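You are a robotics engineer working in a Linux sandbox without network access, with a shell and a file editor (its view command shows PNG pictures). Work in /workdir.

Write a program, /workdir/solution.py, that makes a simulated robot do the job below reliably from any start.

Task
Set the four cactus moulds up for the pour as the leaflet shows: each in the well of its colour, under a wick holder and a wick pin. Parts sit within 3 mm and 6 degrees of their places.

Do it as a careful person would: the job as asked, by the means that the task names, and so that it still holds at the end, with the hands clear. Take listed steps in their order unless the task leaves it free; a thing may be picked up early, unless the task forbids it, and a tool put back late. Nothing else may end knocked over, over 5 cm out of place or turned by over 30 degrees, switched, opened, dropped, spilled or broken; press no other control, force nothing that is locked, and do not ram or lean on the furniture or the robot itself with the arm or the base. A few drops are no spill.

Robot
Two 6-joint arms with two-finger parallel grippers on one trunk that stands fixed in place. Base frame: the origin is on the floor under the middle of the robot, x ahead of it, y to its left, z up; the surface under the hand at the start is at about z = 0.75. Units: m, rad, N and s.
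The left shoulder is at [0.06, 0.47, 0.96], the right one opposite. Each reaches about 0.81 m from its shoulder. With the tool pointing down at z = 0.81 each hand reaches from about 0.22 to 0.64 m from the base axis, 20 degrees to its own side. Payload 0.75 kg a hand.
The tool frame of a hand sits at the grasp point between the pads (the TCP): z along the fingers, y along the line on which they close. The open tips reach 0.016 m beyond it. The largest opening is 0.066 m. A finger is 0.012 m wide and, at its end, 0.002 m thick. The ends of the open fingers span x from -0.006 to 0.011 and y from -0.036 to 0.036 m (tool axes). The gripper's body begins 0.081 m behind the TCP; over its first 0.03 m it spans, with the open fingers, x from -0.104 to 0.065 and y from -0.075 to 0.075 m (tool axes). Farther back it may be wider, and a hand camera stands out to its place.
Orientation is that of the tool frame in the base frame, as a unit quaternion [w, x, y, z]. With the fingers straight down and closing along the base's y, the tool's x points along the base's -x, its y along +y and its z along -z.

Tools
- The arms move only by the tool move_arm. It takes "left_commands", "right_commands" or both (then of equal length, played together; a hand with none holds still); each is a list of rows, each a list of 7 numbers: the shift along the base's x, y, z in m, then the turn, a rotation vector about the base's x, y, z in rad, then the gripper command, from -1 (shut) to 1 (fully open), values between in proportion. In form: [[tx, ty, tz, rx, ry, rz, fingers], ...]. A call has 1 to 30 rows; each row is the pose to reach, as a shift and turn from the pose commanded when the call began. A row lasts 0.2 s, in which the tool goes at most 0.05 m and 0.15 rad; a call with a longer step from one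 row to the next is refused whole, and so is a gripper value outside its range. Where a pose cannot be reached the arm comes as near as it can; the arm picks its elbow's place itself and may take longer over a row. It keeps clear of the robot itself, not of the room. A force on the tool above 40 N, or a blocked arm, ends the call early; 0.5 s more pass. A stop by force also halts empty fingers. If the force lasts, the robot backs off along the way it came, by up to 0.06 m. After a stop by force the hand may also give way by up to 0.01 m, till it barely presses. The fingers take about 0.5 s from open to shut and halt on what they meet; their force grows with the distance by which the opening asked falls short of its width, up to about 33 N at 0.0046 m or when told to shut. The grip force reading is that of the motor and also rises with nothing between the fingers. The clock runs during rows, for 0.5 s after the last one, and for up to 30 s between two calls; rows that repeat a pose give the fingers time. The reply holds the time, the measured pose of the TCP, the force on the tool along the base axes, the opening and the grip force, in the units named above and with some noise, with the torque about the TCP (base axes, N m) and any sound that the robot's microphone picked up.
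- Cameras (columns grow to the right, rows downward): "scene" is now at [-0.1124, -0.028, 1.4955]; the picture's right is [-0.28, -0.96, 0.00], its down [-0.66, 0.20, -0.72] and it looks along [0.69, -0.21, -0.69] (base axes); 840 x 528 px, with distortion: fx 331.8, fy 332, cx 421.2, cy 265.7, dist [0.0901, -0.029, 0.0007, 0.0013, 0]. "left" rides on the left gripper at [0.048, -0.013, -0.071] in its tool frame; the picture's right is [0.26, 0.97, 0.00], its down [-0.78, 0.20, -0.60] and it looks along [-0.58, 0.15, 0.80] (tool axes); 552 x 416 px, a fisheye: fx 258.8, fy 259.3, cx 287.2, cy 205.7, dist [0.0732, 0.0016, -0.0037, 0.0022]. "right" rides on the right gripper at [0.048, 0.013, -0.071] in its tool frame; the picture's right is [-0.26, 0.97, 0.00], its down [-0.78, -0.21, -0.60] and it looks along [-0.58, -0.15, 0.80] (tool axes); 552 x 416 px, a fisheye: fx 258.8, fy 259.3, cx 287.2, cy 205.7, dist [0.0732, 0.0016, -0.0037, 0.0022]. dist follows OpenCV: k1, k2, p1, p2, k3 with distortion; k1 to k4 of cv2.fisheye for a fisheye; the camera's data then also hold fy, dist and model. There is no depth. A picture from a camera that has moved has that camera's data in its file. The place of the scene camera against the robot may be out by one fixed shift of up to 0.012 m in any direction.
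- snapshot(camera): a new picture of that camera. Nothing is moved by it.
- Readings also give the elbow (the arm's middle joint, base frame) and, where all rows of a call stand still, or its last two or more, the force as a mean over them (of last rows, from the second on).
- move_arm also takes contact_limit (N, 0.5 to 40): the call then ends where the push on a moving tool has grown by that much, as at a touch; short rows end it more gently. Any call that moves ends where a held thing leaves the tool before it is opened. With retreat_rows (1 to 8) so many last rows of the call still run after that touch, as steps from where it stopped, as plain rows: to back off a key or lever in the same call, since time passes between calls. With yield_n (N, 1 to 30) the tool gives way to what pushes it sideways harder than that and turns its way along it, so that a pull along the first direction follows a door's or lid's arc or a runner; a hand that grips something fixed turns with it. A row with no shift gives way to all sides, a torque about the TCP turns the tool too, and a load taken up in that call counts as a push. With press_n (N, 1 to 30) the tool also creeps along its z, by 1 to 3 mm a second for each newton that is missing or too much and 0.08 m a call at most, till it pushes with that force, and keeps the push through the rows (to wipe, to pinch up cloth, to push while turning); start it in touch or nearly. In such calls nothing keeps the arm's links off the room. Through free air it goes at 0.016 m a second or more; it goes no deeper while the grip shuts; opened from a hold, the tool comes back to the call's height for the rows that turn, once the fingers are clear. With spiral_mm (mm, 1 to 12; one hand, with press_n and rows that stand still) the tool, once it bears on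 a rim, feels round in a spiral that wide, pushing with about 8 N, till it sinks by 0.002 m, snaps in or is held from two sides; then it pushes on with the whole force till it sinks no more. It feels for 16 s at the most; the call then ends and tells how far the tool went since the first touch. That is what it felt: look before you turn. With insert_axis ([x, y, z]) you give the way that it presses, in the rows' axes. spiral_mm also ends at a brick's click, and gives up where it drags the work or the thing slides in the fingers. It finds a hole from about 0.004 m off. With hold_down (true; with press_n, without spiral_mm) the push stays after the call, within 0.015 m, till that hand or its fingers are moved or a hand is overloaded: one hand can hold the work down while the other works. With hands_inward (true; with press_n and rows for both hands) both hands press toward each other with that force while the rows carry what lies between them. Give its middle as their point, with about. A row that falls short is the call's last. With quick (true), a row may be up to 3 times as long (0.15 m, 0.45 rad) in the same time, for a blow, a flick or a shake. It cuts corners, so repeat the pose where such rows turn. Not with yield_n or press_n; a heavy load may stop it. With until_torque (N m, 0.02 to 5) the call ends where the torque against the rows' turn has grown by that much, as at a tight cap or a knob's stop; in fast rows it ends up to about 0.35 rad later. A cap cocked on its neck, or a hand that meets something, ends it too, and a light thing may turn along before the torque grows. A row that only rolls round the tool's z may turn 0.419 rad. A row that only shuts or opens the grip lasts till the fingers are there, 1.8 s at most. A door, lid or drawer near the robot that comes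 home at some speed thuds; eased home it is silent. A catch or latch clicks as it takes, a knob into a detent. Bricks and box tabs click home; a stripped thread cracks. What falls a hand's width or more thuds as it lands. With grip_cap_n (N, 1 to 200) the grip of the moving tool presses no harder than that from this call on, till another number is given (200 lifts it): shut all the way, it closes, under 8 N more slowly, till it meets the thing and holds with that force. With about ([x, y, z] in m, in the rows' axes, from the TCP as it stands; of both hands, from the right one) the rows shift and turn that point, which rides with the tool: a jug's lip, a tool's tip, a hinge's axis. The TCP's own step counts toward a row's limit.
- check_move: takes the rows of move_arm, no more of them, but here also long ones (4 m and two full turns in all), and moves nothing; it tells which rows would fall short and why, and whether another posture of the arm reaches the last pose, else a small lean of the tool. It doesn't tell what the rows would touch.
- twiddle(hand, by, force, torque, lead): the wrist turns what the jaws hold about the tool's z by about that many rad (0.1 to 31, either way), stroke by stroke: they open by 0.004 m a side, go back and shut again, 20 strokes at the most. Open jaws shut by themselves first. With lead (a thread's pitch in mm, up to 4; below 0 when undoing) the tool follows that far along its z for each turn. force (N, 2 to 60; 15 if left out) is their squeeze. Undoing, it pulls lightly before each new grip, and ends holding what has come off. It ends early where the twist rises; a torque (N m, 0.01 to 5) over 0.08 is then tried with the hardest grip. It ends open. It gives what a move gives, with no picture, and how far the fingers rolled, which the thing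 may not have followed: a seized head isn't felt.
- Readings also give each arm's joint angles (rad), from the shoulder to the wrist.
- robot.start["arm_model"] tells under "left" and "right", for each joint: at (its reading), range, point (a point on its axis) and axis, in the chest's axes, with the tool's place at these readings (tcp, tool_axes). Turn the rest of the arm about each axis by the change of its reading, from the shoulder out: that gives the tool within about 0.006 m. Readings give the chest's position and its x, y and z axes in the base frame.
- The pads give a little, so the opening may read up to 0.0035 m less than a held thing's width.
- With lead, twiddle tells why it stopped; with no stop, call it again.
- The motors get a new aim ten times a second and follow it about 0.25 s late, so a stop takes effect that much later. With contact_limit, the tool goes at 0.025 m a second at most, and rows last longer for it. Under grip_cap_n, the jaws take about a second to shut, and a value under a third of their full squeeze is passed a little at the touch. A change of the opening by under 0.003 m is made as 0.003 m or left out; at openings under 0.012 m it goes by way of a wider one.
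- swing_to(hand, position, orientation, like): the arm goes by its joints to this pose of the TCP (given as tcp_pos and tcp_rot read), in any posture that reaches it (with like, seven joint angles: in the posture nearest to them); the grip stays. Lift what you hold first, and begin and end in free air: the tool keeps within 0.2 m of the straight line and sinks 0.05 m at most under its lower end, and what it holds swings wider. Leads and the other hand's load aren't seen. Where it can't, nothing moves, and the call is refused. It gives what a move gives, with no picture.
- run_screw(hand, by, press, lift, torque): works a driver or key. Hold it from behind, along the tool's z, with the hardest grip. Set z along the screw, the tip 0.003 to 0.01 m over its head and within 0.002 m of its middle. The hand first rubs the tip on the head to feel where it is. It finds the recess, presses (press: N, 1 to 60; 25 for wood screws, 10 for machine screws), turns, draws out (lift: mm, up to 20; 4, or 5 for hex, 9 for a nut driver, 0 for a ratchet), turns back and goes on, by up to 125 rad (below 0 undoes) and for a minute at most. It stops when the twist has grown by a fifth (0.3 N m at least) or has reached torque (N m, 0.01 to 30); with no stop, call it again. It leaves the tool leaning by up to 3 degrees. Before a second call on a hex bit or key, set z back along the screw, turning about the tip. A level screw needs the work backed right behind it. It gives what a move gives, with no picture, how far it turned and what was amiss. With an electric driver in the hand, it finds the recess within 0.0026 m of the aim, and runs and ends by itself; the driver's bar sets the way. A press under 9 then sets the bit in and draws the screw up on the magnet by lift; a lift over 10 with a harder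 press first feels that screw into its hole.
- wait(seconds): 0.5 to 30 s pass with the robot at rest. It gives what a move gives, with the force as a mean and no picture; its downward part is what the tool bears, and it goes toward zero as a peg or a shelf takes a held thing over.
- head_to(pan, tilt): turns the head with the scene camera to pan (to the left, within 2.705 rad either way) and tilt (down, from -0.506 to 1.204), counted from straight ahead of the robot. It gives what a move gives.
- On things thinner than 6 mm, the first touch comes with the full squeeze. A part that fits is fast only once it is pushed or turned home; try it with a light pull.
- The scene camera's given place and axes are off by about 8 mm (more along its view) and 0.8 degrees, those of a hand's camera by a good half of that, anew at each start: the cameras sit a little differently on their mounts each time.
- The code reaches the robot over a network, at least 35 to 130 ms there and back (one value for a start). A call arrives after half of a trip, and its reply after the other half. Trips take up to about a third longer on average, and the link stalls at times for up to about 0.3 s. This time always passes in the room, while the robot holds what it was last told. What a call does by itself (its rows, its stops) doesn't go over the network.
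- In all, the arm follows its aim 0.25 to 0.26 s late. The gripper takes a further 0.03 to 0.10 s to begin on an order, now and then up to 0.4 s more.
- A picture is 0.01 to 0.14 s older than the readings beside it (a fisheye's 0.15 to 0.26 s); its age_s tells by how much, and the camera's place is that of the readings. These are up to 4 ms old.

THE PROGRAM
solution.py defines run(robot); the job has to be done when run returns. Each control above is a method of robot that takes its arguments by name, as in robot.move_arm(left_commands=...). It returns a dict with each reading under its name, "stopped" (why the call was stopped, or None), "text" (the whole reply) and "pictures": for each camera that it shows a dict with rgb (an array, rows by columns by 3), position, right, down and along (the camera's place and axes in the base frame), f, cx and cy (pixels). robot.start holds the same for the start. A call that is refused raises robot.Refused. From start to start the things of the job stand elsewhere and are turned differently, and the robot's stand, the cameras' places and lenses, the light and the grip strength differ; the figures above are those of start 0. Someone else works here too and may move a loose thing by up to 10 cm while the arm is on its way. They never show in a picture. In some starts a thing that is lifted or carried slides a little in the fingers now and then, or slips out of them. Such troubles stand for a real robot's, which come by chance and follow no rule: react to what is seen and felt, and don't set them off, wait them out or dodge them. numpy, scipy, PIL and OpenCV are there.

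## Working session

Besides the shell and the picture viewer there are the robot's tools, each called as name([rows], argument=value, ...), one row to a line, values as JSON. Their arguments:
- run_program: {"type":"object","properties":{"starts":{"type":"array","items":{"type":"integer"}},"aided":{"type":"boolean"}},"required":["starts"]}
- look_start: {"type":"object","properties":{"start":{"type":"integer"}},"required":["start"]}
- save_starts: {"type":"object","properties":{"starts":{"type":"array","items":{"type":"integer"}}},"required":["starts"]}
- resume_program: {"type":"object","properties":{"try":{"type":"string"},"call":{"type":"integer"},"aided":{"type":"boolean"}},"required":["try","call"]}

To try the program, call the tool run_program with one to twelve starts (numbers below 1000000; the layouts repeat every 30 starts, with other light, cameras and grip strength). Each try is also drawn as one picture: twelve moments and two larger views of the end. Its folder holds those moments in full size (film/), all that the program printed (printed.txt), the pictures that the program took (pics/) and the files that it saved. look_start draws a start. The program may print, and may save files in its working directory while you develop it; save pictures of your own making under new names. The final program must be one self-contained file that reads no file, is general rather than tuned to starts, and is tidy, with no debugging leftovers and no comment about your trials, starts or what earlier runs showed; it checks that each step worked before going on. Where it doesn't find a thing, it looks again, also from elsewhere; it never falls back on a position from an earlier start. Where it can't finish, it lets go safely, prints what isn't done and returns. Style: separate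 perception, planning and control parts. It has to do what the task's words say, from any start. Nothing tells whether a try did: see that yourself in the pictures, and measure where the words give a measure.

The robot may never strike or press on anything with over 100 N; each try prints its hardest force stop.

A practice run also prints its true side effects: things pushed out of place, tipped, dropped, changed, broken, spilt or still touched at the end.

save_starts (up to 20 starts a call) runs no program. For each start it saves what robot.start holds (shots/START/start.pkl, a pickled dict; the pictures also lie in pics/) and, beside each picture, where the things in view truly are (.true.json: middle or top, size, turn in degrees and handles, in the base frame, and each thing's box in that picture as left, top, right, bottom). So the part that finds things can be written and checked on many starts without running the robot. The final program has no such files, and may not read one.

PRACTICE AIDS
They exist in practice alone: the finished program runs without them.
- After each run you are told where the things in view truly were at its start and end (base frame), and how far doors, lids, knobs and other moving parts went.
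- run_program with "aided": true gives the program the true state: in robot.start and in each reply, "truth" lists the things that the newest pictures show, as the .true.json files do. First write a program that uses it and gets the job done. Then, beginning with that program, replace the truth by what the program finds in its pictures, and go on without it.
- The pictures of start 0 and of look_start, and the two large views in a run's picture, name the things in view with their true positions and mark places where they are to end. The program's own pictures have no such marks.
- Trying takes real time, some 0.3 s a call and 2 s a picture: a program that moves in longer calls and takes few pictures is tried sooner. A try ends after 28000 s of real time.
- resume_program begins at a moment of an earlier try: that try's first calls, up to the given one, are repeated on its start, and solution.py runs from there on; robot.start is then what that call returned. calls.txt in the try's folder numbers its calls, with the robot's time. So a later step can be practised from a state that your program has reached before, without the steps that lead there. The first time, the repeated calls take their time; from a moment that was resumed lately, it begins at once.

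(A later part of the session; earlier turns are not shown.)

View /workdir/v/leaf.png

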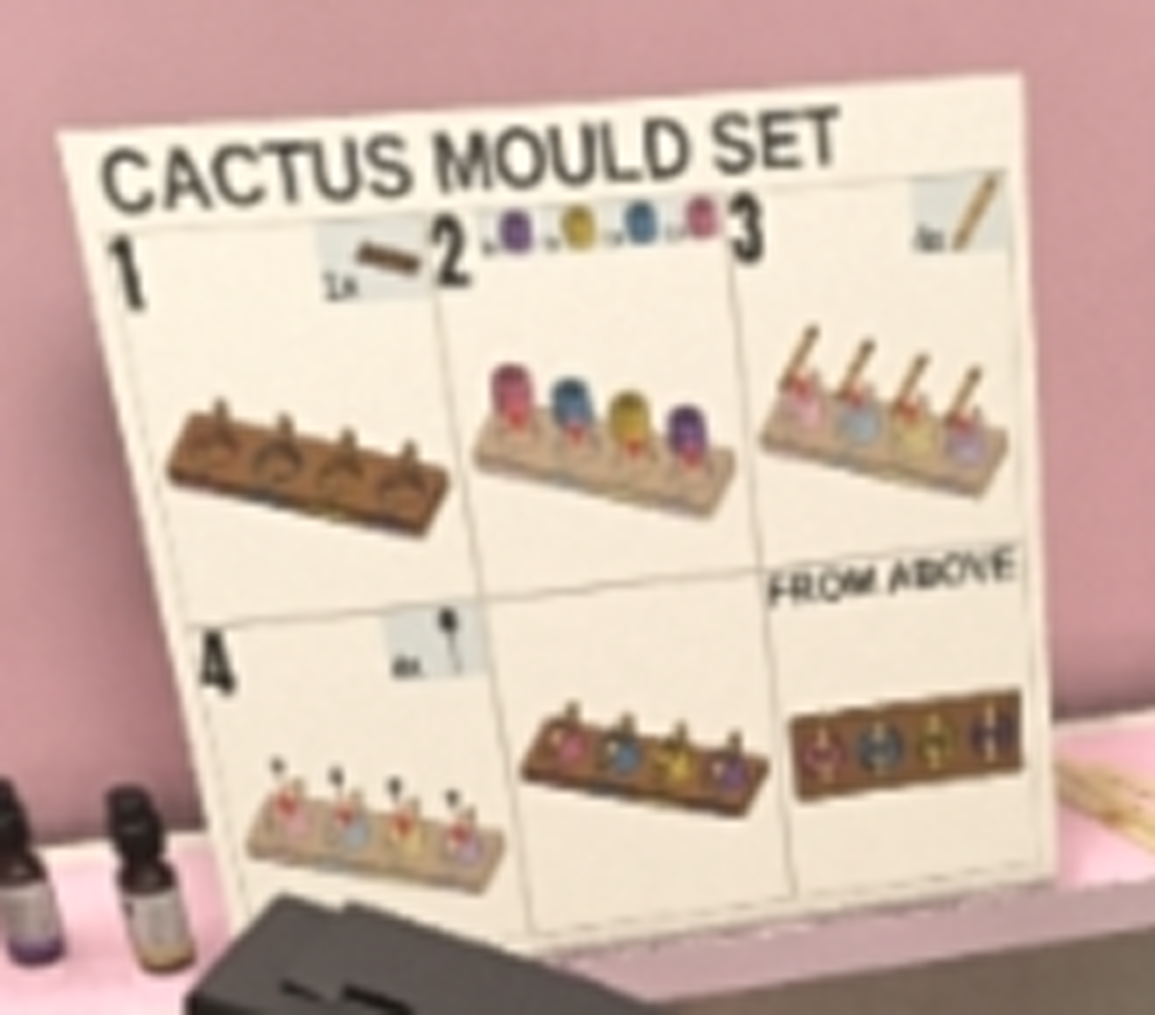

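View /workdir/v/board.png

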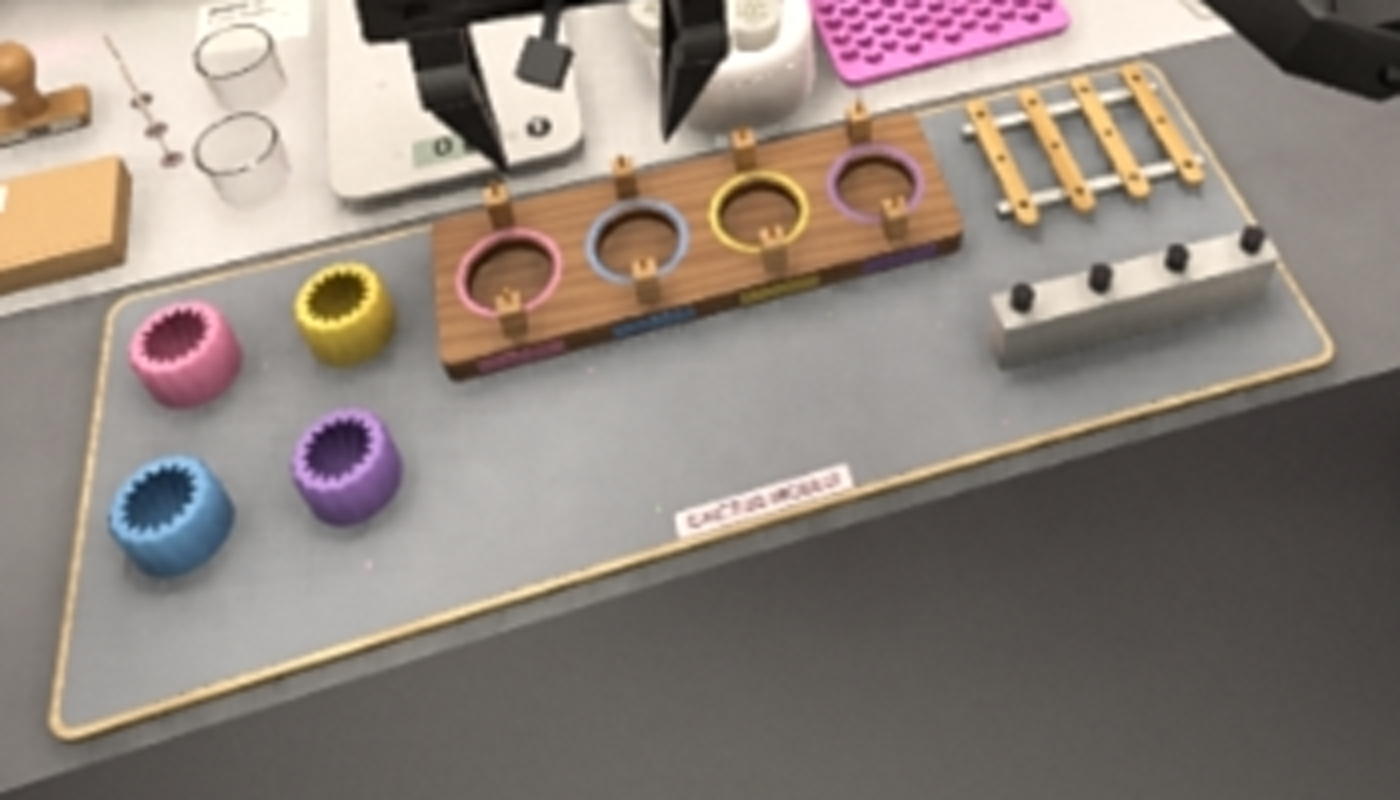

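```bash
cd /workdir; python3 -c "
import json,pickle,numpy as np
for s in range(30):
    T={}
    st=pickle.load(open(f'shots/{s}/start.pkl','rb'))
    th=json.load(open(f'shots/{s}/pics/000_scene.true.json'))['things']
    print('== ',s, st['left_tcp_pos'], st['right_tcp_pos'], st['head pan, tilt'], st['pictures']['scene']['position'], st['chest position'])
    print('   '+' | '.join(f\"{t['name'].replace(' cactus mould','').replace('three-hole wick ','')[:10]} {t['centre']} {t.get('yaw')}\" for t in th if 'succ' not in t['name'] and 'scale' not in t['name']))
"
```

```text
==  0 [0.3272, 0.2978, 1.0986] [0.2882, -0.019, 1.0521] [-0.288, 0.761] [-0.1124 -0.028   1.4955] [0.0, -0.0001, 0.9599]
   pink [0.415, 0.235, 0.779] -90.0 | holder [0.415, -0.28, 0.773] -90.0 | wick pin [0.285, -0.24, 0.792] -90.0 | blue [0.315, 0.235, 0.779] -90.0 | holder [0.415, -0.32, 0.773] -90.0 | wick pin [0.285, -0.29, 0.792] -90.0 | yellow [0.415, 0.147, 0.779] -90.0 | holder [0.415, -0.36, 0.773] -90.0 | wick pin [0.285, -0.34, 0.792] -90.0 | purple [0.315, 0.147, 0.779] -90.0 | holder [0.415, -0.4, 0.773] -90.0 | wick pin [0.285, -0.39, 0.792] -90.0 | cactus mou [0.355, -0.07, 0.778] -90.0 | mould stan [0.415, -0.07, 0.789] -90.0
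==  1 [0.3826, 0.3449, 1.0916] [0.3497, -0.0426, 1.0097] [-0.372, 0.873] [-0.1217 -0.0332  1.4849] [-0.0, -0.0002, 0.9602]
   pink [0.465, 0.235, 0.779] -90.0 | holder [0.465, -0.28, 0.773] -90.0 | wick pin [0.335, -0.24, 0.792] -90.0 | blue [0.365, 0.235, 0.779] -90.0 | holder [0.465, -0.32, 0.773] -90.0 | wick pin [0.335, -0.29, 0.792] -90.0 | yellow [0.465, 0.147, 0.779] -90.0 | holder [0.465, -0.36, 0.773] -90.0 | wick pin [0.335, -0.34, 0.792] -90.0 | purple [0.365, 0.147, 0.779] -90.0 | holder [0.465, -0.4, 0.773] -90.0 | wick pin [0.335, -0.39, 0.792] -90.0 | cactus mou [0.405, -0.07, 0.778] -90.0 | mould stan [0.465, -0.07, 0.789] -90.0
==  2 [0.3192, 0.3656, 1.0588] [0.352, -0.0062, 0.9735] [0.279, 1.082] [-0.135   0.0207  1.4675] [-0.0, -0.0, 0.96]
   pink [0.415, 0.285, 0.779] -90.0 | holder [0.415, -0.23, 0.773] -90.0 | wick pin [0.285, -0.19, 0.792] -90.0 | blue [0.315, 0.285, 0.779] -90.0 | holder [0.415, -0.27, 0.773] -90.0 | wick pin [0.285, -0.24, 0.792] -90.0 | yellow [0.415, 0.197, 0.779] -90.0 | holder [0.415, -0.31, 0.773] -90.0 | wick pin [0.285, -0.29, 0.792] -90.0 | purple [0.315, 0.197, 0.779] -90.0 | holder [0.415, -0.35, 0.773] -90.0 | wick pin [0.285, -0.34, 0.792] -90.0 | mould stan [0.415, -0.02, 0.789] -90.0 | cactus mou [0.355, -0.02, 0.778] -90.0
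==  3 [0.3412, 0.2416, 1.0565] [0.3515, -0.0323, 1.0145] [-0.133, 0.833] [-0.1136 -0.0124  1.4886] [0.0001, 0.0, 0.96]
   pink [0.415, 0.185, 0.779] -90.0 | holder [0.415, -0.33, 0.773] -90.0 | wick pin [0.285, -0.29, 0.792] -90.0 | blue [0.315, 0.185, 0.779] -90.0 | holder [0.415, -0.37, 0.773] -90.0 | wick pin [0.285, -0.34, 0.792] -90.0 | yellow [0.415, 0.097, 0.779] -90.0 | holder [0.415, -0.41, 0.773] -90.0 | wick pin [0.285, -0.39, 0.792] -90.0 | purple [0.315, 0.097, 0.779] -90.0 | holder [0.415, -0.45, 0.773] -90.0 | wick pin [0.285, -0.44, 0.792] -90.0 | mould stan [0.415, -0.12, 0.789] -90.0 | cactus mou [0.355, -0.12, 0.778] -90.0
==  4 [0.3205, 0.1486, 1.0048] [0.3901, -0.1469, 0.9753] [-0.44, 0.871] [-0.1242 -0.039   1.4851] [0.0, 0.0002, 0.96]
   pink [0.515, 0.085, 0.779] -90.0 | holder [0.515, -0.43, 0.773] -90.0 | wick pin [0.385, -0.39, 0.792] -90.0 | blue [0.415, 0.085, 0.779] -90.0 | holder [0.515, -0.47, 0.773] -90.0 | wick pin [0.385, -0.44, 0.792] -90.0 | yellow [0.515, -0.003, 0.779] -90.0 | holder [0.515, -0.51, 0.773] -90.0 | wick pin [0.385, -0.49, 0.792] -90.0 | purple [0.415, -0.003, 0.779] -90.0 | holder [0.515, -0.55, 0.773] -90.0 | wick pin [0.385, -0.54, 0.792] -90.0 | cactus mou [0.455, -0.22, 0.778] -90.0 | mould stan [0.515, -0.22, 0.789] -90.0
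==  5 [0.3462, 0.2345, 1.0649] [0.3419, -0.0818, 0.9749] [-0.147, 0.897] [-0.1183 -0.0131  1.4827] [-0.0001, -0.0001, 0.96]
   pink [0.415, 0.185, 0.779] -90.0 | holder [0.415, -0.33, 0.773] -90.0 | wick pin [0.285, -0.29, 0.792] -90.0 | blue [0.315, 0.185, 0.779] -90.0 | holder [0.415, -0.37, 0.773] -90.0 | wick pin [0.285, -0.34, 0.792] -90.0 | yellow [0.415, 0.097, 0.779] -90.0 | holder [0.415, -0.41, 0.773] -90.0 | wick pin [0.285, -0.39, 0.792] -90.0 | purple [0.315, 0.097, 0.779] -90.0 | holder [0.415, -0.45, 0.773] -90.0 | wick pin [0.285, -0.44, 0.792] -90.0 | mould stan [0.415, -0.12, 0.789] -90.0 | cactus mou [0.355, -0.12, 0.778] -90.0
==  6 [0.3378, 0.2463, 1.0817] [0.3467, -0.0589, 0.9742] [-0.384, 0.935] [-0.1265 -0.0325  1.4792] [-0.0, -0.0, 0.9599]
   pink [0.515, 0.185, 0.779] -90.0 | holder [0.515, -0.33, 0.773] -90.0 | wick pin [0.385, -0.29, 0.792] -90.0 | blue [0.415, 0.185, 0.779] -90.0 | holder [0.515, -0.37, 0.773] -90.0 | wick pin [0.385, -0.34, 0.792] -90.0 | yellow [0.515, 0.097, 0.779] -90.0 | holder [0.515, -0.41, 0.773] -90.0 | wick pin [0.385, -0.39, 0.792] -90.0 | purple [0.415, 0.097, 0.779] -90.0 | holder [0.515, -0.45, 0.773] -90.0 | wick pin [0.385, -0.44, 0.792] -90.0 | cactus mou [0.455, -0.12, 0.778] -90.0 | mould stan [0.515, -0.12, 0.789] -90.0
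==  7 [0.3689, 0.3823, 1.0261] [0.2885, -0.0079, 1.05] [-0.264, 0.894] [-0.1202 -0.0234  1.483 ] [-0.0, 0.0001, 0.9599]
   pink [0.415, 0.235, 0.779] -90.0 | holder [0.415, -0.28, 0.773] -90.0 | wick pin [0.285, -0.24, 0.792] -90.0 | blue [0.315, 0.235, 0.779] -90.0 | holder [0.415, -0.32, 0.773] -90.0 | wick pin [0.285, -0.29, 0.792] -90.0 | yellow [0.415, 0.147, 0.779] -90.0 | holder [0.415, -0.36, 0.773] -90.0 | wick pin [0.285, -0.34, 0.792] -90.0 | purple [0.315, 0.147, 0.779] -90.0 | holder [0.415, -0.4, 0.773] -90.0 | wick pin [0.285, -0.39, 0.792] -90.0 | cactus mou [0.355, -0.07, 0.778] -90.0 | mould stan [0.415, -0.07, 0.789] -90.0 | brown mail [0.552, 0.35, 0.763] -88.0 | tabbed wic [0.6, 0.265, 0.785] -90.0
==  8 [0.3765, 0.2978, 1.0731] [0.3481, -0.0531, 1.0288] [0.031, 0.787] [-0.1099  0.003   1.493 ] [0.0001, -0.0002, 0.9601]
   pink [0.465, 0.235, 0.779] -90.0 | holder [0.465, -0.28, 0.773] -90.0 | wick pin [0.335, -0.24, 0.792] -90.0 | blue [0.365, 0.235, 0.779] -90.0 | holder [0.465, -0.32, 0.773] -90.0 | wick pin [0.335, -0.29, 0.792] -90.0 | yellow [0.465, 0.147, 0.779] -90.0 | holder [0.465, -0.36, 0.773] -90.0 | wick pin [0.335, -0.34, 0.792] -90.0 | purple [0.365, 0.147, 0.779] -90.0 | holder [0.465, -0.4, 0.773] -90.0 | wick pin [0.335, -0.39, 0.792] -90.0 | cactus mou [0.405, -0.07, 0.778] -90.0 | mould stan [0.465, -0.07, 0.789] -90.0
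==  9 [0.4158, 0.3412, 1.0765] [0.2873, -0.0261, 1.0622] [0.042, 0.787] [-0.11   0.004  1.493] [-0.0, -0.0001, 0.9599]
   pink [0.415, 0.235, 0.779] -90.0 | holder [0.415, -0.28, 0.773] -90.0 | wick pin [0.285, -0.24, 0.792] -90.0 | blue [0.315, 0.235, 0.779] -90.0 | holder [0.415, -0.32, 0.773] -90.0 | wick pin [0.285, -0.29, 0.792] -90.0 | yellow [0.415, 0.147, 0.779] -90.0 | holder [0.415, -0.36, 0.773] -90.0 | wick pin [0.285, -0.34, 0.792] -90.0 | purple [0.315, 0.147, 0.779] -90.0 | holder [0.415, -0.4, 0.773] -90.0 | wick pin [0.285, -0.39, 0.792] -90.0 | cactus mou [0.355, -0.07, 0.778] -90.0 | mould stan [0.415, -0.07, 0.789] -90.0 | brown mail [0.552, 0.35, 0.763] -88.0 | tabbed wic [0.6, 0.265, 0.785] -90.0
==  10 [0.3489, 0.2714, 1.0102] [0.2782, -0.0763, 1.0659] [-0.374, 0.768] [-0.1155 -0.0359  1.4948] [0.0, 0.0, 0.96]
   pink [0.465, 0.185, 0.779] -90.0 | holder [0.465, -0.33, 0.773] -90.0 | wick pin [0.335, -0.29, 0.792] -90.0 | blue [0.365, 0.185, 0.779] -90.0 | holder [0.465, -0.37, 0.773] -90.0 | wick pin [0.335, -0.34, 0.792] -90.0 | yellow [0.465, 0.097, 0.779] -90.0 | holder [0.465, -0.41, 0.773] -90.0 | wick pin [0.335, -0.39, 0.792] -90.0 | purple [0.365, 0.097, 0.779] -90.0 | holder [0.465, -0.45, 0.773] -90.0 | wick pin [0.335, -0.44, 0.792] -90.0 | cactus mou [0.405, -0.12, 0.778] -90.0 | brown mail [0.602, 0.3, 0.763] -88.0 | mould stan [0.465, -0.12, 0.789] -90.0 | round cand [0.61, 0.16, 0.773] -90.0
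==  11 [0.3571, 0.2153, 1.028] [0.3478, -0.059, 1.0323] [-0.286, 1.044] [-0.132  -0.0221  1.4703] [0.0001, -0.0001, 0.9597]
   pink [0.415, 0.185, 0.779] -90.0 | holder [0.415, -0.33, 0.773] -90.0 | wick pin [0.285, -0.29, 0.792] -90.0 | blue [0.315, 0.185, 0.779] -90.0 | holder [0.415, -0.37, 0.773] -90.0 | wick pin [0.285, -0.34, 0.792] -90.0 | yellow [0.415, 0.097, 0.779] -90.0 | holder [0.415, -0.41, 0.773] -90.0 | wick pin [0.285, -0.39, 0.792] -90.0 | purple [0.315, 0.097, 0.779] -90.0 | holder [0.415, -0.45, 0.773] -90.0 | wick pin [0.285, -0.44, 0.792] -90.0 | mould stan [0.415, -0.12, 0.789] -90.0 | cactus mou [0.355, -0.12, 0.778] -90.0
==  12 [0.3754, 0.3281, 1.096] [0.2812, -0.0635, 1.0509] [-0.086, 0.932] [-0.1202 -0.0074  1.4797] [-0.0, 0.0, 0.96]
   pink [0.415, 0.185, 0.779] -90.0 | holder [0.415, -0.33, 0.773] -90.0 | wick pin [0.285, -0.29, 0.792] -90.0 | blue [0.315, 0.185, 0.779] -90.0 | holder [0.415, -0.37, 0.773] -90.0 | wick pin [0.285, -0.34, 0.792] -90.0 | yellow [0.415, 0.097, 0.779] -90.0 | holder [0.415, -0.41, 0.773] -90.0 | wick pin [0.285, -0.39, 0.792] -90.0 | purple [0.315, 0.097, 0.779] -90.0 | holder [0.415, -0.45, 0.773] -90.0 | wick pin [0.285, -0.44, 0.792] -90.0 | cactus mou [0.355, -0.12, 0.778] -90.0 | mould stan [0.415, -0.12, 0.789] -90.0 | brown mail [0.552, 0.3, 0.763] -88.0
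==  13 [0.4065, 0.3023, 0.9966] [0.3421, -0.0818, 0.9745] [-0.412, 0.939] [-0.1276 -0.0346  1.479 ] [0.0, 0.0001, 0.96]
   pink [0.415, 0.185, 0.779] -90.0 | holder [0.415, -0.33, 0.773] -90.0 | wick pin [0.285, -0.29, 0.792] -90.0 | blue [0.315, 0.185, 0.779] -90.0 | holder [0.415, -0.37, 0.773] -90.0 | wick pin [0.285, -0.34, 0.792] -90.0 | yellow [0.415, 0.097, 0.779] -90.0 | holder [0.415, -0.41, 0.773] -90.0 | wick pin [0.285, -0.39, 0.792] -90.0 | purple [0.315, 0.097, 0.779] -90.0 | holder [0.415, -0.45, 0.773] -90.0 | wick pin [0.285, -0.44, 0.792] -90.0 | mould stan [0.415, -0.12, 0.789] -90.0 | cactus mou [0.355, -0.12, 0.778] -90.0 | brown mail [0.552, 0.3, 0.763] -88.0
==  14 [0.3038, 0.1806, 1.0834] [0.3407, -0.0897, 1.0329] [-0.068, 0.878] [-0.1162 -0.0062  1.4844] [0.0, 0.0001, 0.9598]
   pink [0.515, 0.185, 0.779] -90.0 | holder [0.515, -0.33, 0.773] -90.0 | wick pin [0.385, -0.29, 0.792] -90.0 | blue [0.415, 0.185, 0.779] -90.0 | holder [0.515, -0.37, 0.773] -90.0 | wick pin [0.385, -0.34, 0.792] -90.0 | yellow [0.515, 0.097, 0.779] -90.0 | holder [0.515, -0.41, 0.773] -90.0 | wick pin [0.385, -0.39, 0.792] -90.0 | purple [0.415, 0.097, 0.779] -90.0 | holder [0.515, -0.45, 0.773] -90.0 | wick pin [0.385, -0.44, 0.792] -90.0 | cactus mou [0.455, -0.12, 0.778] -90.0 | mould stan [0.515, -0.12, 0.789] -90.0
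==  15 [0.4111, 0.3347, 1.0297] [0.3425, -0.0827, 1.0401] [-0.182, 0.78] [-0.111  -0.0176  1.4937] [0.0001, -0.0001, 0.9599]
   pink [0.415, 0.185, 0.779] -90.0 | holder [0.415, -0.33, 0.773] -90.0 | wick pin [0.285, -0.29, 0.792] -90.0 | blue [0.315, 0.185, 0.779] -90.0 | holder [0.415, -0.37, 0.773] -90.0 | wick pin [0.285, -0.34, 0.792] -90.0 | yellow [0.415, 0.097, 0.779] -90.0 | holder [0.415, -0.41, 0.773] -90.0 | wick pin [0.285, -0.39, 0.792] -90.0 | purple [0.315, 0.097, 0.779] -90.0 | holder [0.415, -0.45, 0.773] -90.0 | wick pin [0.285, -0.44, 0.792] -90.0 | mould stan [0.415, -0.12, 0.789] -90.0 | cactus mou [0.355, -0.12, 0.778] -90.0 | brown mail [0.552, 0.3, 0.763] -88.0
==  16 [0.4307, 0.3894, 1.0501] [0.348, -0.0503, 0.9742] [-0.372, 0.873] [-0.1218 -0.0333  1.4848] [0.0, -0.0001, 0.9602]
   pink [0.415, 0.185, 0.779] -90.0 | holder [0.415, -0.33, 0.773] -90.0 | wick pin [0.285, -0.29, 0.792] -90.0 | blue [0.315, 0.185, 0.779] -90.0 | holder [0.415, -0.37, 0.773] -90.0 | wick pin [0.285, -0.34, 0.792] -90.0 | yellow [0.415, 0.097, 0.779] -90.0 | holder [0.415, -0.41, 0.773] -90.0 | wick pin [0.285, -0.39, 0.792] -90.0 | purple [0.315, 0.097, 0.779] -90.0 | holder [0.415, -0.45, 0.773] -90.0 | wick pin [0.285, -0.44, 0.792] -90.0 | mould stan [0.415, -0.12, 0.789] -90.0 | cactus mou [0.355, -0.12, 0.778] -90.0
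==  17 [0.316, 0.1587, 1.0355] [0.3659, -0.2008, 1.02] [-0.129, 0.873] [-0.1164 -0.0118  1.4849] [0.0, -0.0, 0.9602]
   pink [0.465, 0.085, 0.779] -90.0 | holder [0.465, -0.43, 0.773] -90.0 | wick pin [0.335, -0.39, 0.792] -90.0 | blue [0.365, 0.085, 0.779] -90.0 | holder [0.465, -0.47, 0.773] -90.0 | wick pin [0.335, -0.44, 0.792] -90.0 | yellow [0.465, -0.003, 0.779] -90.0 | holder [0.465, -0.51, 0.773] -90.0 | wick pin [0.335, -0.49, 0.792] -90.0 | purple [0.365, -0.003, 0.779] -90.0 | holder [0.465, -0.55, 0.773] -90.0 | wick pin [0.335, -0.54, 0.792] -90.0 | cactus mou [0.405, -0.22, 0.778] -90.0 | mould stan [0.465, -0.22, 0.789] -90.0
==  18 [0.37, 0.3116, 1.0233] [0.3479, -0.0539, 1.0196] [-0.265, 0.925] [-0.1224 -0.023   1.4803] [-0.0002, -0.0, 0.9601]
   pink [0.415, 0.185, 0.779] -90.0 | holder [0.415, -0.33, 0.773] -90.0 | wick pin [0.285, -0.29, 0.792] -90.0 | blue [0.315, 0.185, 0.779] -90.0 | holder [0.415, -0.37, 0.773] -90.0 | wick pin [0.285, -0.34, 0.792] -90.0 | yellow [0.415, 0.097, 0.779] -90.0 | holder [0.415, -0.41, 0.773] -90.0 | wick pin [0.285, -0.39, 0.792] -90.0 | purple [0.315, 0.097, 0.779] -90.0 | holder [0.415, -0.45, 0.773] -90.0 | wick pin [0.285, -0.44, 0.792] -90.0 | mould stan [0.415, -0.12, 0.789] -90.0 | cactus mou [0.355, -0.12, 0.778] -90.0
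==  19 [0.4106, 0.4231, 1.001] [0.3522, -0.0017, 0.9736] [-0.058, 0.745] [-0.1076 -0.0057  1.4971] [0.0001, -0.0002, 0.96]
   pink [0.415, 0.235, 0.779] -90.0 | holder [0.415, -0.28, 0.773] -90.0 | wick pin [0.285, -0.24, 0.792] -90.0 | blue [0.315, 0.235, 0.779] -90.0 | holder [0.415, -0.32, 0.773] -90.0 | wick pin [0.285, -0.29, 0.792] -90.0 | yellow [0.415, 0.147, 0.779] -90.0 | holder [0.415, -0.36, 0.773] -90.0 | wick pin [0.285, -0.34, 0.792] -90.0 | purple [0.315, 0.147, 0.779] -90.0 | holder [0.415, -0.4, 0.773] -90.0 | wick pin [0.285, -0.39, 0.792] -90.0 | mould stan [0.415, -0.07, 0.789] -90.0 | cactus mou [0.355, -0.07, 0.778] -90.0
==  20 [0.4082, 0.2616, 1.0272] [0.3407, -0.0868, 1.0106] [-0.082, 0.92] [-0.1193 -0.0072  1.4806] [0.0002, 0.0001, 0.9601]
   pink [0.415, 0.185, 0.779] -90.0 | holder [0.415, -0.33, 0.773] -90.0 | wick pin [0.285, -0.29, 0.792] -90.0 | blue [0.315, 0.185, 0.779] -90.0 | holder [0.415, -0.37, 0.773] -90.0 | wick pin [0.285, -0.34, 0.792] -90.0 | yellow [0.415, 0.097, 0.779] -90.0 | holder [0.415, -0.41, 0.773] -90.0 | wick pin [0.285, -0.39, 0.792] -90.0 | purple [0.315, 0.097, 0.779] -90.0 | holder [0.415, -0.45, 0.773] -90.0 | wick pin [0.285, -0.44, 0.792] -90.0 | mould stan [0.415, -0.12, 0.789] -90.0 | cactus mou [0.355, -0.12, 0.778] -90.0 | brown mail [0.552, 0.3, 0.763] -88.0
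==  21 [0.384, 0.3394, 1.0424] [0.3493, -0.0436, 0.9743] [-0.199, 0.824] [-0.1141 -0.0187  1.4895] [-0.0001, -0.0001, 0.9599]
   pink [0.415, 0.185, 0.779] -90.0 | holder [0.415, -0.33, 0.773] -90.0 | wick pin [0.285, -0.29, 0.792] -90.0 | blue [0.315, 0.185, 0.779] -90.0 | holder [0.415, -0.37, 0.773] -90.0 | wick pin [0.285, -0.34, 0.792] -90.0 | yellow [0.415, 0.097, 0.779] -90.0 | holder [0.415, -0.41, 0.773] -90.0 | wick pin [0.285, -0.39, 0.792] -90.0 | purple [0.315, 0.097, 0.779] -90.0 | holder [0.415, -0.45, 0.773] -90.0 | wick pin [0.285, -0.44, 0.792] -90.0 | mould stan [0.415, -0.12, 0.789] -90.0 | cactus mou [0.355, -0.12, 0.778] -90.0
==  22 [0.3368, 0.3893, 1.0299] [0.3508, -0.0293, 0.9743] [0.157, 1.157] [-0.1398  0.0107  1.462 ] [0.0, -0.0, 0.9601]
   pink [0.465, 0.285, 0.779] -90.0 | holder [0.465, -0.23, 0.773] -90.0 | wick pin [0.335, -0.19, 0.792] -90.0 | blue [0.365, 0.285, 0.779] -90.0 | holder [0.465, -0.27, 0.773] -90.0 | wick pin [0.335, -0.24, 0.792] -90.0 | yellow [0.465, 0.197, 0.779] -90.0 | holder [0.465, -0.31, 0.773] -90.0 | wick pin [0.335, -0.29, 0.792] -90.0 | purple [0.365, 0.197, 0.779] -90.0 | holder [0.465, -0.35, 0.773] -90.0 | wick pin [0.335, -0.34, 0.792] -90.0 | cactus mou [0.405, -0.02, 0.778] -90.0 | mould stan [0.465, -0.02, 0.789] -90.0
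==  23 [0.3781, 0.3237, 1.0144] [0.2874, 0.0145, 1.0093] [-0.267, 0.82] [-0.1153 -0.025   1.4899] [0.0001, 0.0001, 0.9601]
   pink [0.415, 0.235, 0.779] -90.0 | holder [0.415, -0.28, 0.773] -90.0 | wick pin [0.285, -0.24, 0.792] -90.0 | blue [0.315, 0.235, 0.779] -90.0 | holder [0.415, -0.32, 0.773] -90.0 | wick pin [0.285, -0.29, 0.792] -90.0 | yellow [0.415, 0.147, 0.779] -90.0 | holder [0.415, -0.36, 0.773] -90.0 | wick pin [0.285, -0.34, 0.792] -90.0 | purple [0.315, 0.147, 0.779] -90.0 | holder [0.415, -0.4, 0.773] -90.0 | wick pin [0.285, -0.39, 0.792] -90.0 | mould stan [0.415, -0.07, 0.789] -90.0 | cactus mou [0.355, -0.07, 0.778] -90.0 | brown mail [0.552, 0.35, 0.763] -88.0 | tabbed wic [0.6, 0.265, 0.785] -90.0
==  24 [0.3696, 0.3934, 1.0057] [0.3497, -0.0465, 1.0192] [0.15, 1.164] [-0.1403  0.0102  1.4616] [-0.0, 0.0001, 0.9599]
   pink [0.465, 0.235, 0.779] -90.0 | holder [0.465, -0.28, 0.773] -90.0 | wick pin [0.335, -0.24, 0.792] -90.0 | blue [0.365, 0.235, 0.779] -90.0 | holder [0.465, -0.32, 0.773] -90.0 | wick pin [0.335, -0.29, 0.792] -90.0 | yellow [0.465, 0.147, 0.779] -90.0 | holder [0.465, -0.36, 0.773] -90.0 | wick pin [0.335, -0.34, 0.792] -90.0 | purple [0.365, 0.147, 0.779] -90.0 | holder [0.465, -0.4, 0.773] -90.0 | wick pin [0.335, -0.39, 0.792] -90.0 | cactus mou [0.405, -0.07, 0.778] -90.0 | mould stan [0.465, -0.07, 0.789] -90.0 | brown mail [0.602, 0.35, 0.763] -88.0
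==  25 [0.319, 0.1507, 1.0276] [0.3255, -0.1366, 1.0257] [-0.393, 0.859] [-0.1216 -0.0355  1.4862] [0.0001, -0.0001, 0.9601]
   pink [0.515, 0.085, 0.779] -90.0 | holder [0.515, -0.43, 0.773] -90.0 | wick pin [0.385, -0.39, 0.792] -90.0 | blue [0.415, 0.085, 0.779] -90.0 | holder [0.515, -0.47, 0.773] -90.0 | wick pin [0.385, -0.44, 0.792] -90.0 | yellow [0.515, -0.003, 0.779] -90.0 | holder [0.515, -0.51, 0.773] -90.0 | wick pin [0.385, -0.49, 0.792] -90.0 | purple [0.415, -0.003, 0.779] -90.0 | holder [0.515, -0.55, 0.773] -90.0 | wick pin [0.385, -0.54, 0.792] -90.0 | cactus mou [0.455, -0.22, 0.778] -90.0 | mould stan [0.515, -0.22, 0.789] -90.0
==  26 [0.2729, 0.3685, 1.0839] [0.4065, -0.5709, 0.963] [-0.075, 0.923] [-0.1194 -0.0065  1.4804] [0.0001, 0.0001, 0.96]
   pink [0.415, 0.285, 0.779] -90.0 | holder [0.415, -0.23, 0.773] -90.0 | wick pin [0.285, -0.19, 0.792] -90.0 | blue [0.315, 0.285, 0.779] -90.0 | holder [0.415, -0.27, 0.773] -90.0 | wick pin [0.285, -0.24, 0.792] -90.0 | yellow [0.415, 0.197, 0.779] -90.0 | holder [0.415, -0.31, 0.773] -90.0 | wick pin [0.285, -0.29, 0.792] -90.0 | purple [0.315, 0.197, 0.779] -90.0 | holder [0.415, -0.35, 0.773] -90.0 | wick pin [0.285, -0.34, 0.792] -90.0 | cactus mou [0.537, -0.588, 0.769] -90.0 | small flow [0.534, -0.533, 0.756] -65.0 | heat dial [0.578, -0.634, 0.778] None | steel cup  [0.55, -0.667, 0.752] -90.0
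==  27 [0.3562, 0.217, 1.0238] [0.3328, -0.1164, 1.0487] [-0.372, 0.97] [-0.1285 -0.0305  1.4764] [0.0, -0.0002, 0.96]
   pink [0.465, 0.135, 0.779] -90.0 | holder [0.465, -0.38, 0.773] -90.0 | wick pin [0.335, -0.34, 0.792] -90.0 | blue [0.365, 0.135, 0.779] -90.0 | holder [0.465, -0.42, 0.773] -90.0 | wick pin [0.335, -0.39, 0.792] -90.0 | yellow [0.465, 0.047, 0.779] -90.0 | holder [0.465, -0.46, 0.773] -90.0 | wick pin [0.335, -0.44, 0.792] -90.0 | purple [0.365, 0.047, 0.779] -90.0 | holder [0.465, -0.5, 0.773] -90.0 | wick pin [0.335, -0.49, 0.792] -90.0 | cactus mou [0.405, -0.17, 0.778] -90.0 | mould stan [0.465, -0.17, 0.789] -90.0 | brown mail [0.602, 0.25, 0.763] -88.0
==  28 [0.3757, 0.1807, 1.0072] [0.3869, -0.1544, 0.9752] [-0.293, 0.756] [-0.1122 -0.0285  1.4961] [0.0, -0.0001, 0.96]
   pink [0.415, 0.135, 0.779] -90.0 | holder [0.415, -0.38, 0.773] -90.0 | wick pin [0.285, -0.34, 0.792] -90.0 | blue [0.315, 0.135, 0.779] -90.0 | holder [0.415, -0.42, 0.773] -90.0 | wick pin [0.285, -0.39, 0.792] -90.0 | yellow [0.415, 0.047, 0.779] -90.0 | holder [0.415, -0.46, 0.773] -90.0 | wick pin [0.285, -0.44, 0.792] -90.0 | purple [0.315, 0.047, 0.779] -90.0 | holder [0.415, -0.5, 0.773] -90.0 | wick pin [0.285, -0.49, 0.792] -90.0 | mould stan [0.415, -0.17, 0.789] -90.0 | cactus mou [0.355, -0.17, 0.778] -90.0
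==  29 [0.3119, 0.1656, 1.0647] [0.3433, -0.0799, 1.0311] [-0.384, 1.025] [-0.133  -0.0298  1.4719] [0.0001, 0.0, 0.9602]
   pink [0.415, 0.135, 0.779] -90.0 | holder [0.415, -0.38, 0.773] -90.0 | wick pin [0.285, -0.34, 0.792] -90.0 | blue [0.315, 0.135, 0.779] -90.0 | holder [0.415, -0.42, 0.773] -90.0 | wick pin [0.285, -0.39, 0.792] -90.0 | yellow [0.415, 0.047, 0.779] -90.0 | holder [0.415, -0.46, 0.773] -90.0 | wick pin [0.285, -0.44, 0.792] -90.0 | purple [0.315, 0.047, 0.779] -90.0 | holder [0.415, -0.5, 0.773] -90.0 | wick pin [0.285, -0.49, 0.792] -90.0 | mould stan [0.415, -0.17, 0.789] -90.0 | cactus mou [0.355, -0.17, 0.778] -90.0
```

```bash
cd /workdir; python3 -c "
import cv2,numpy as np
for k in range(0,30,12):
    ims=[cv2.resize(cv2.imread(f'shots/{s}/pics/000_scene.png'),(630,396),interpolation=cv2.INTER_AREA) if s<30 else np.zeros((396,630,3),np.uint8) for s in range(k,k+12)]
    for i,im in enumerate(ims): cv2.putText(im,str(k+i),(10,30),0,1,(0,0,255),2)
    cv2.imwrite(f'v/m{k}.png',np.vstack([np.hstack(ims[i:i+3]) for i in range(0,12,3)]))
"
```

```text
(no output)
```

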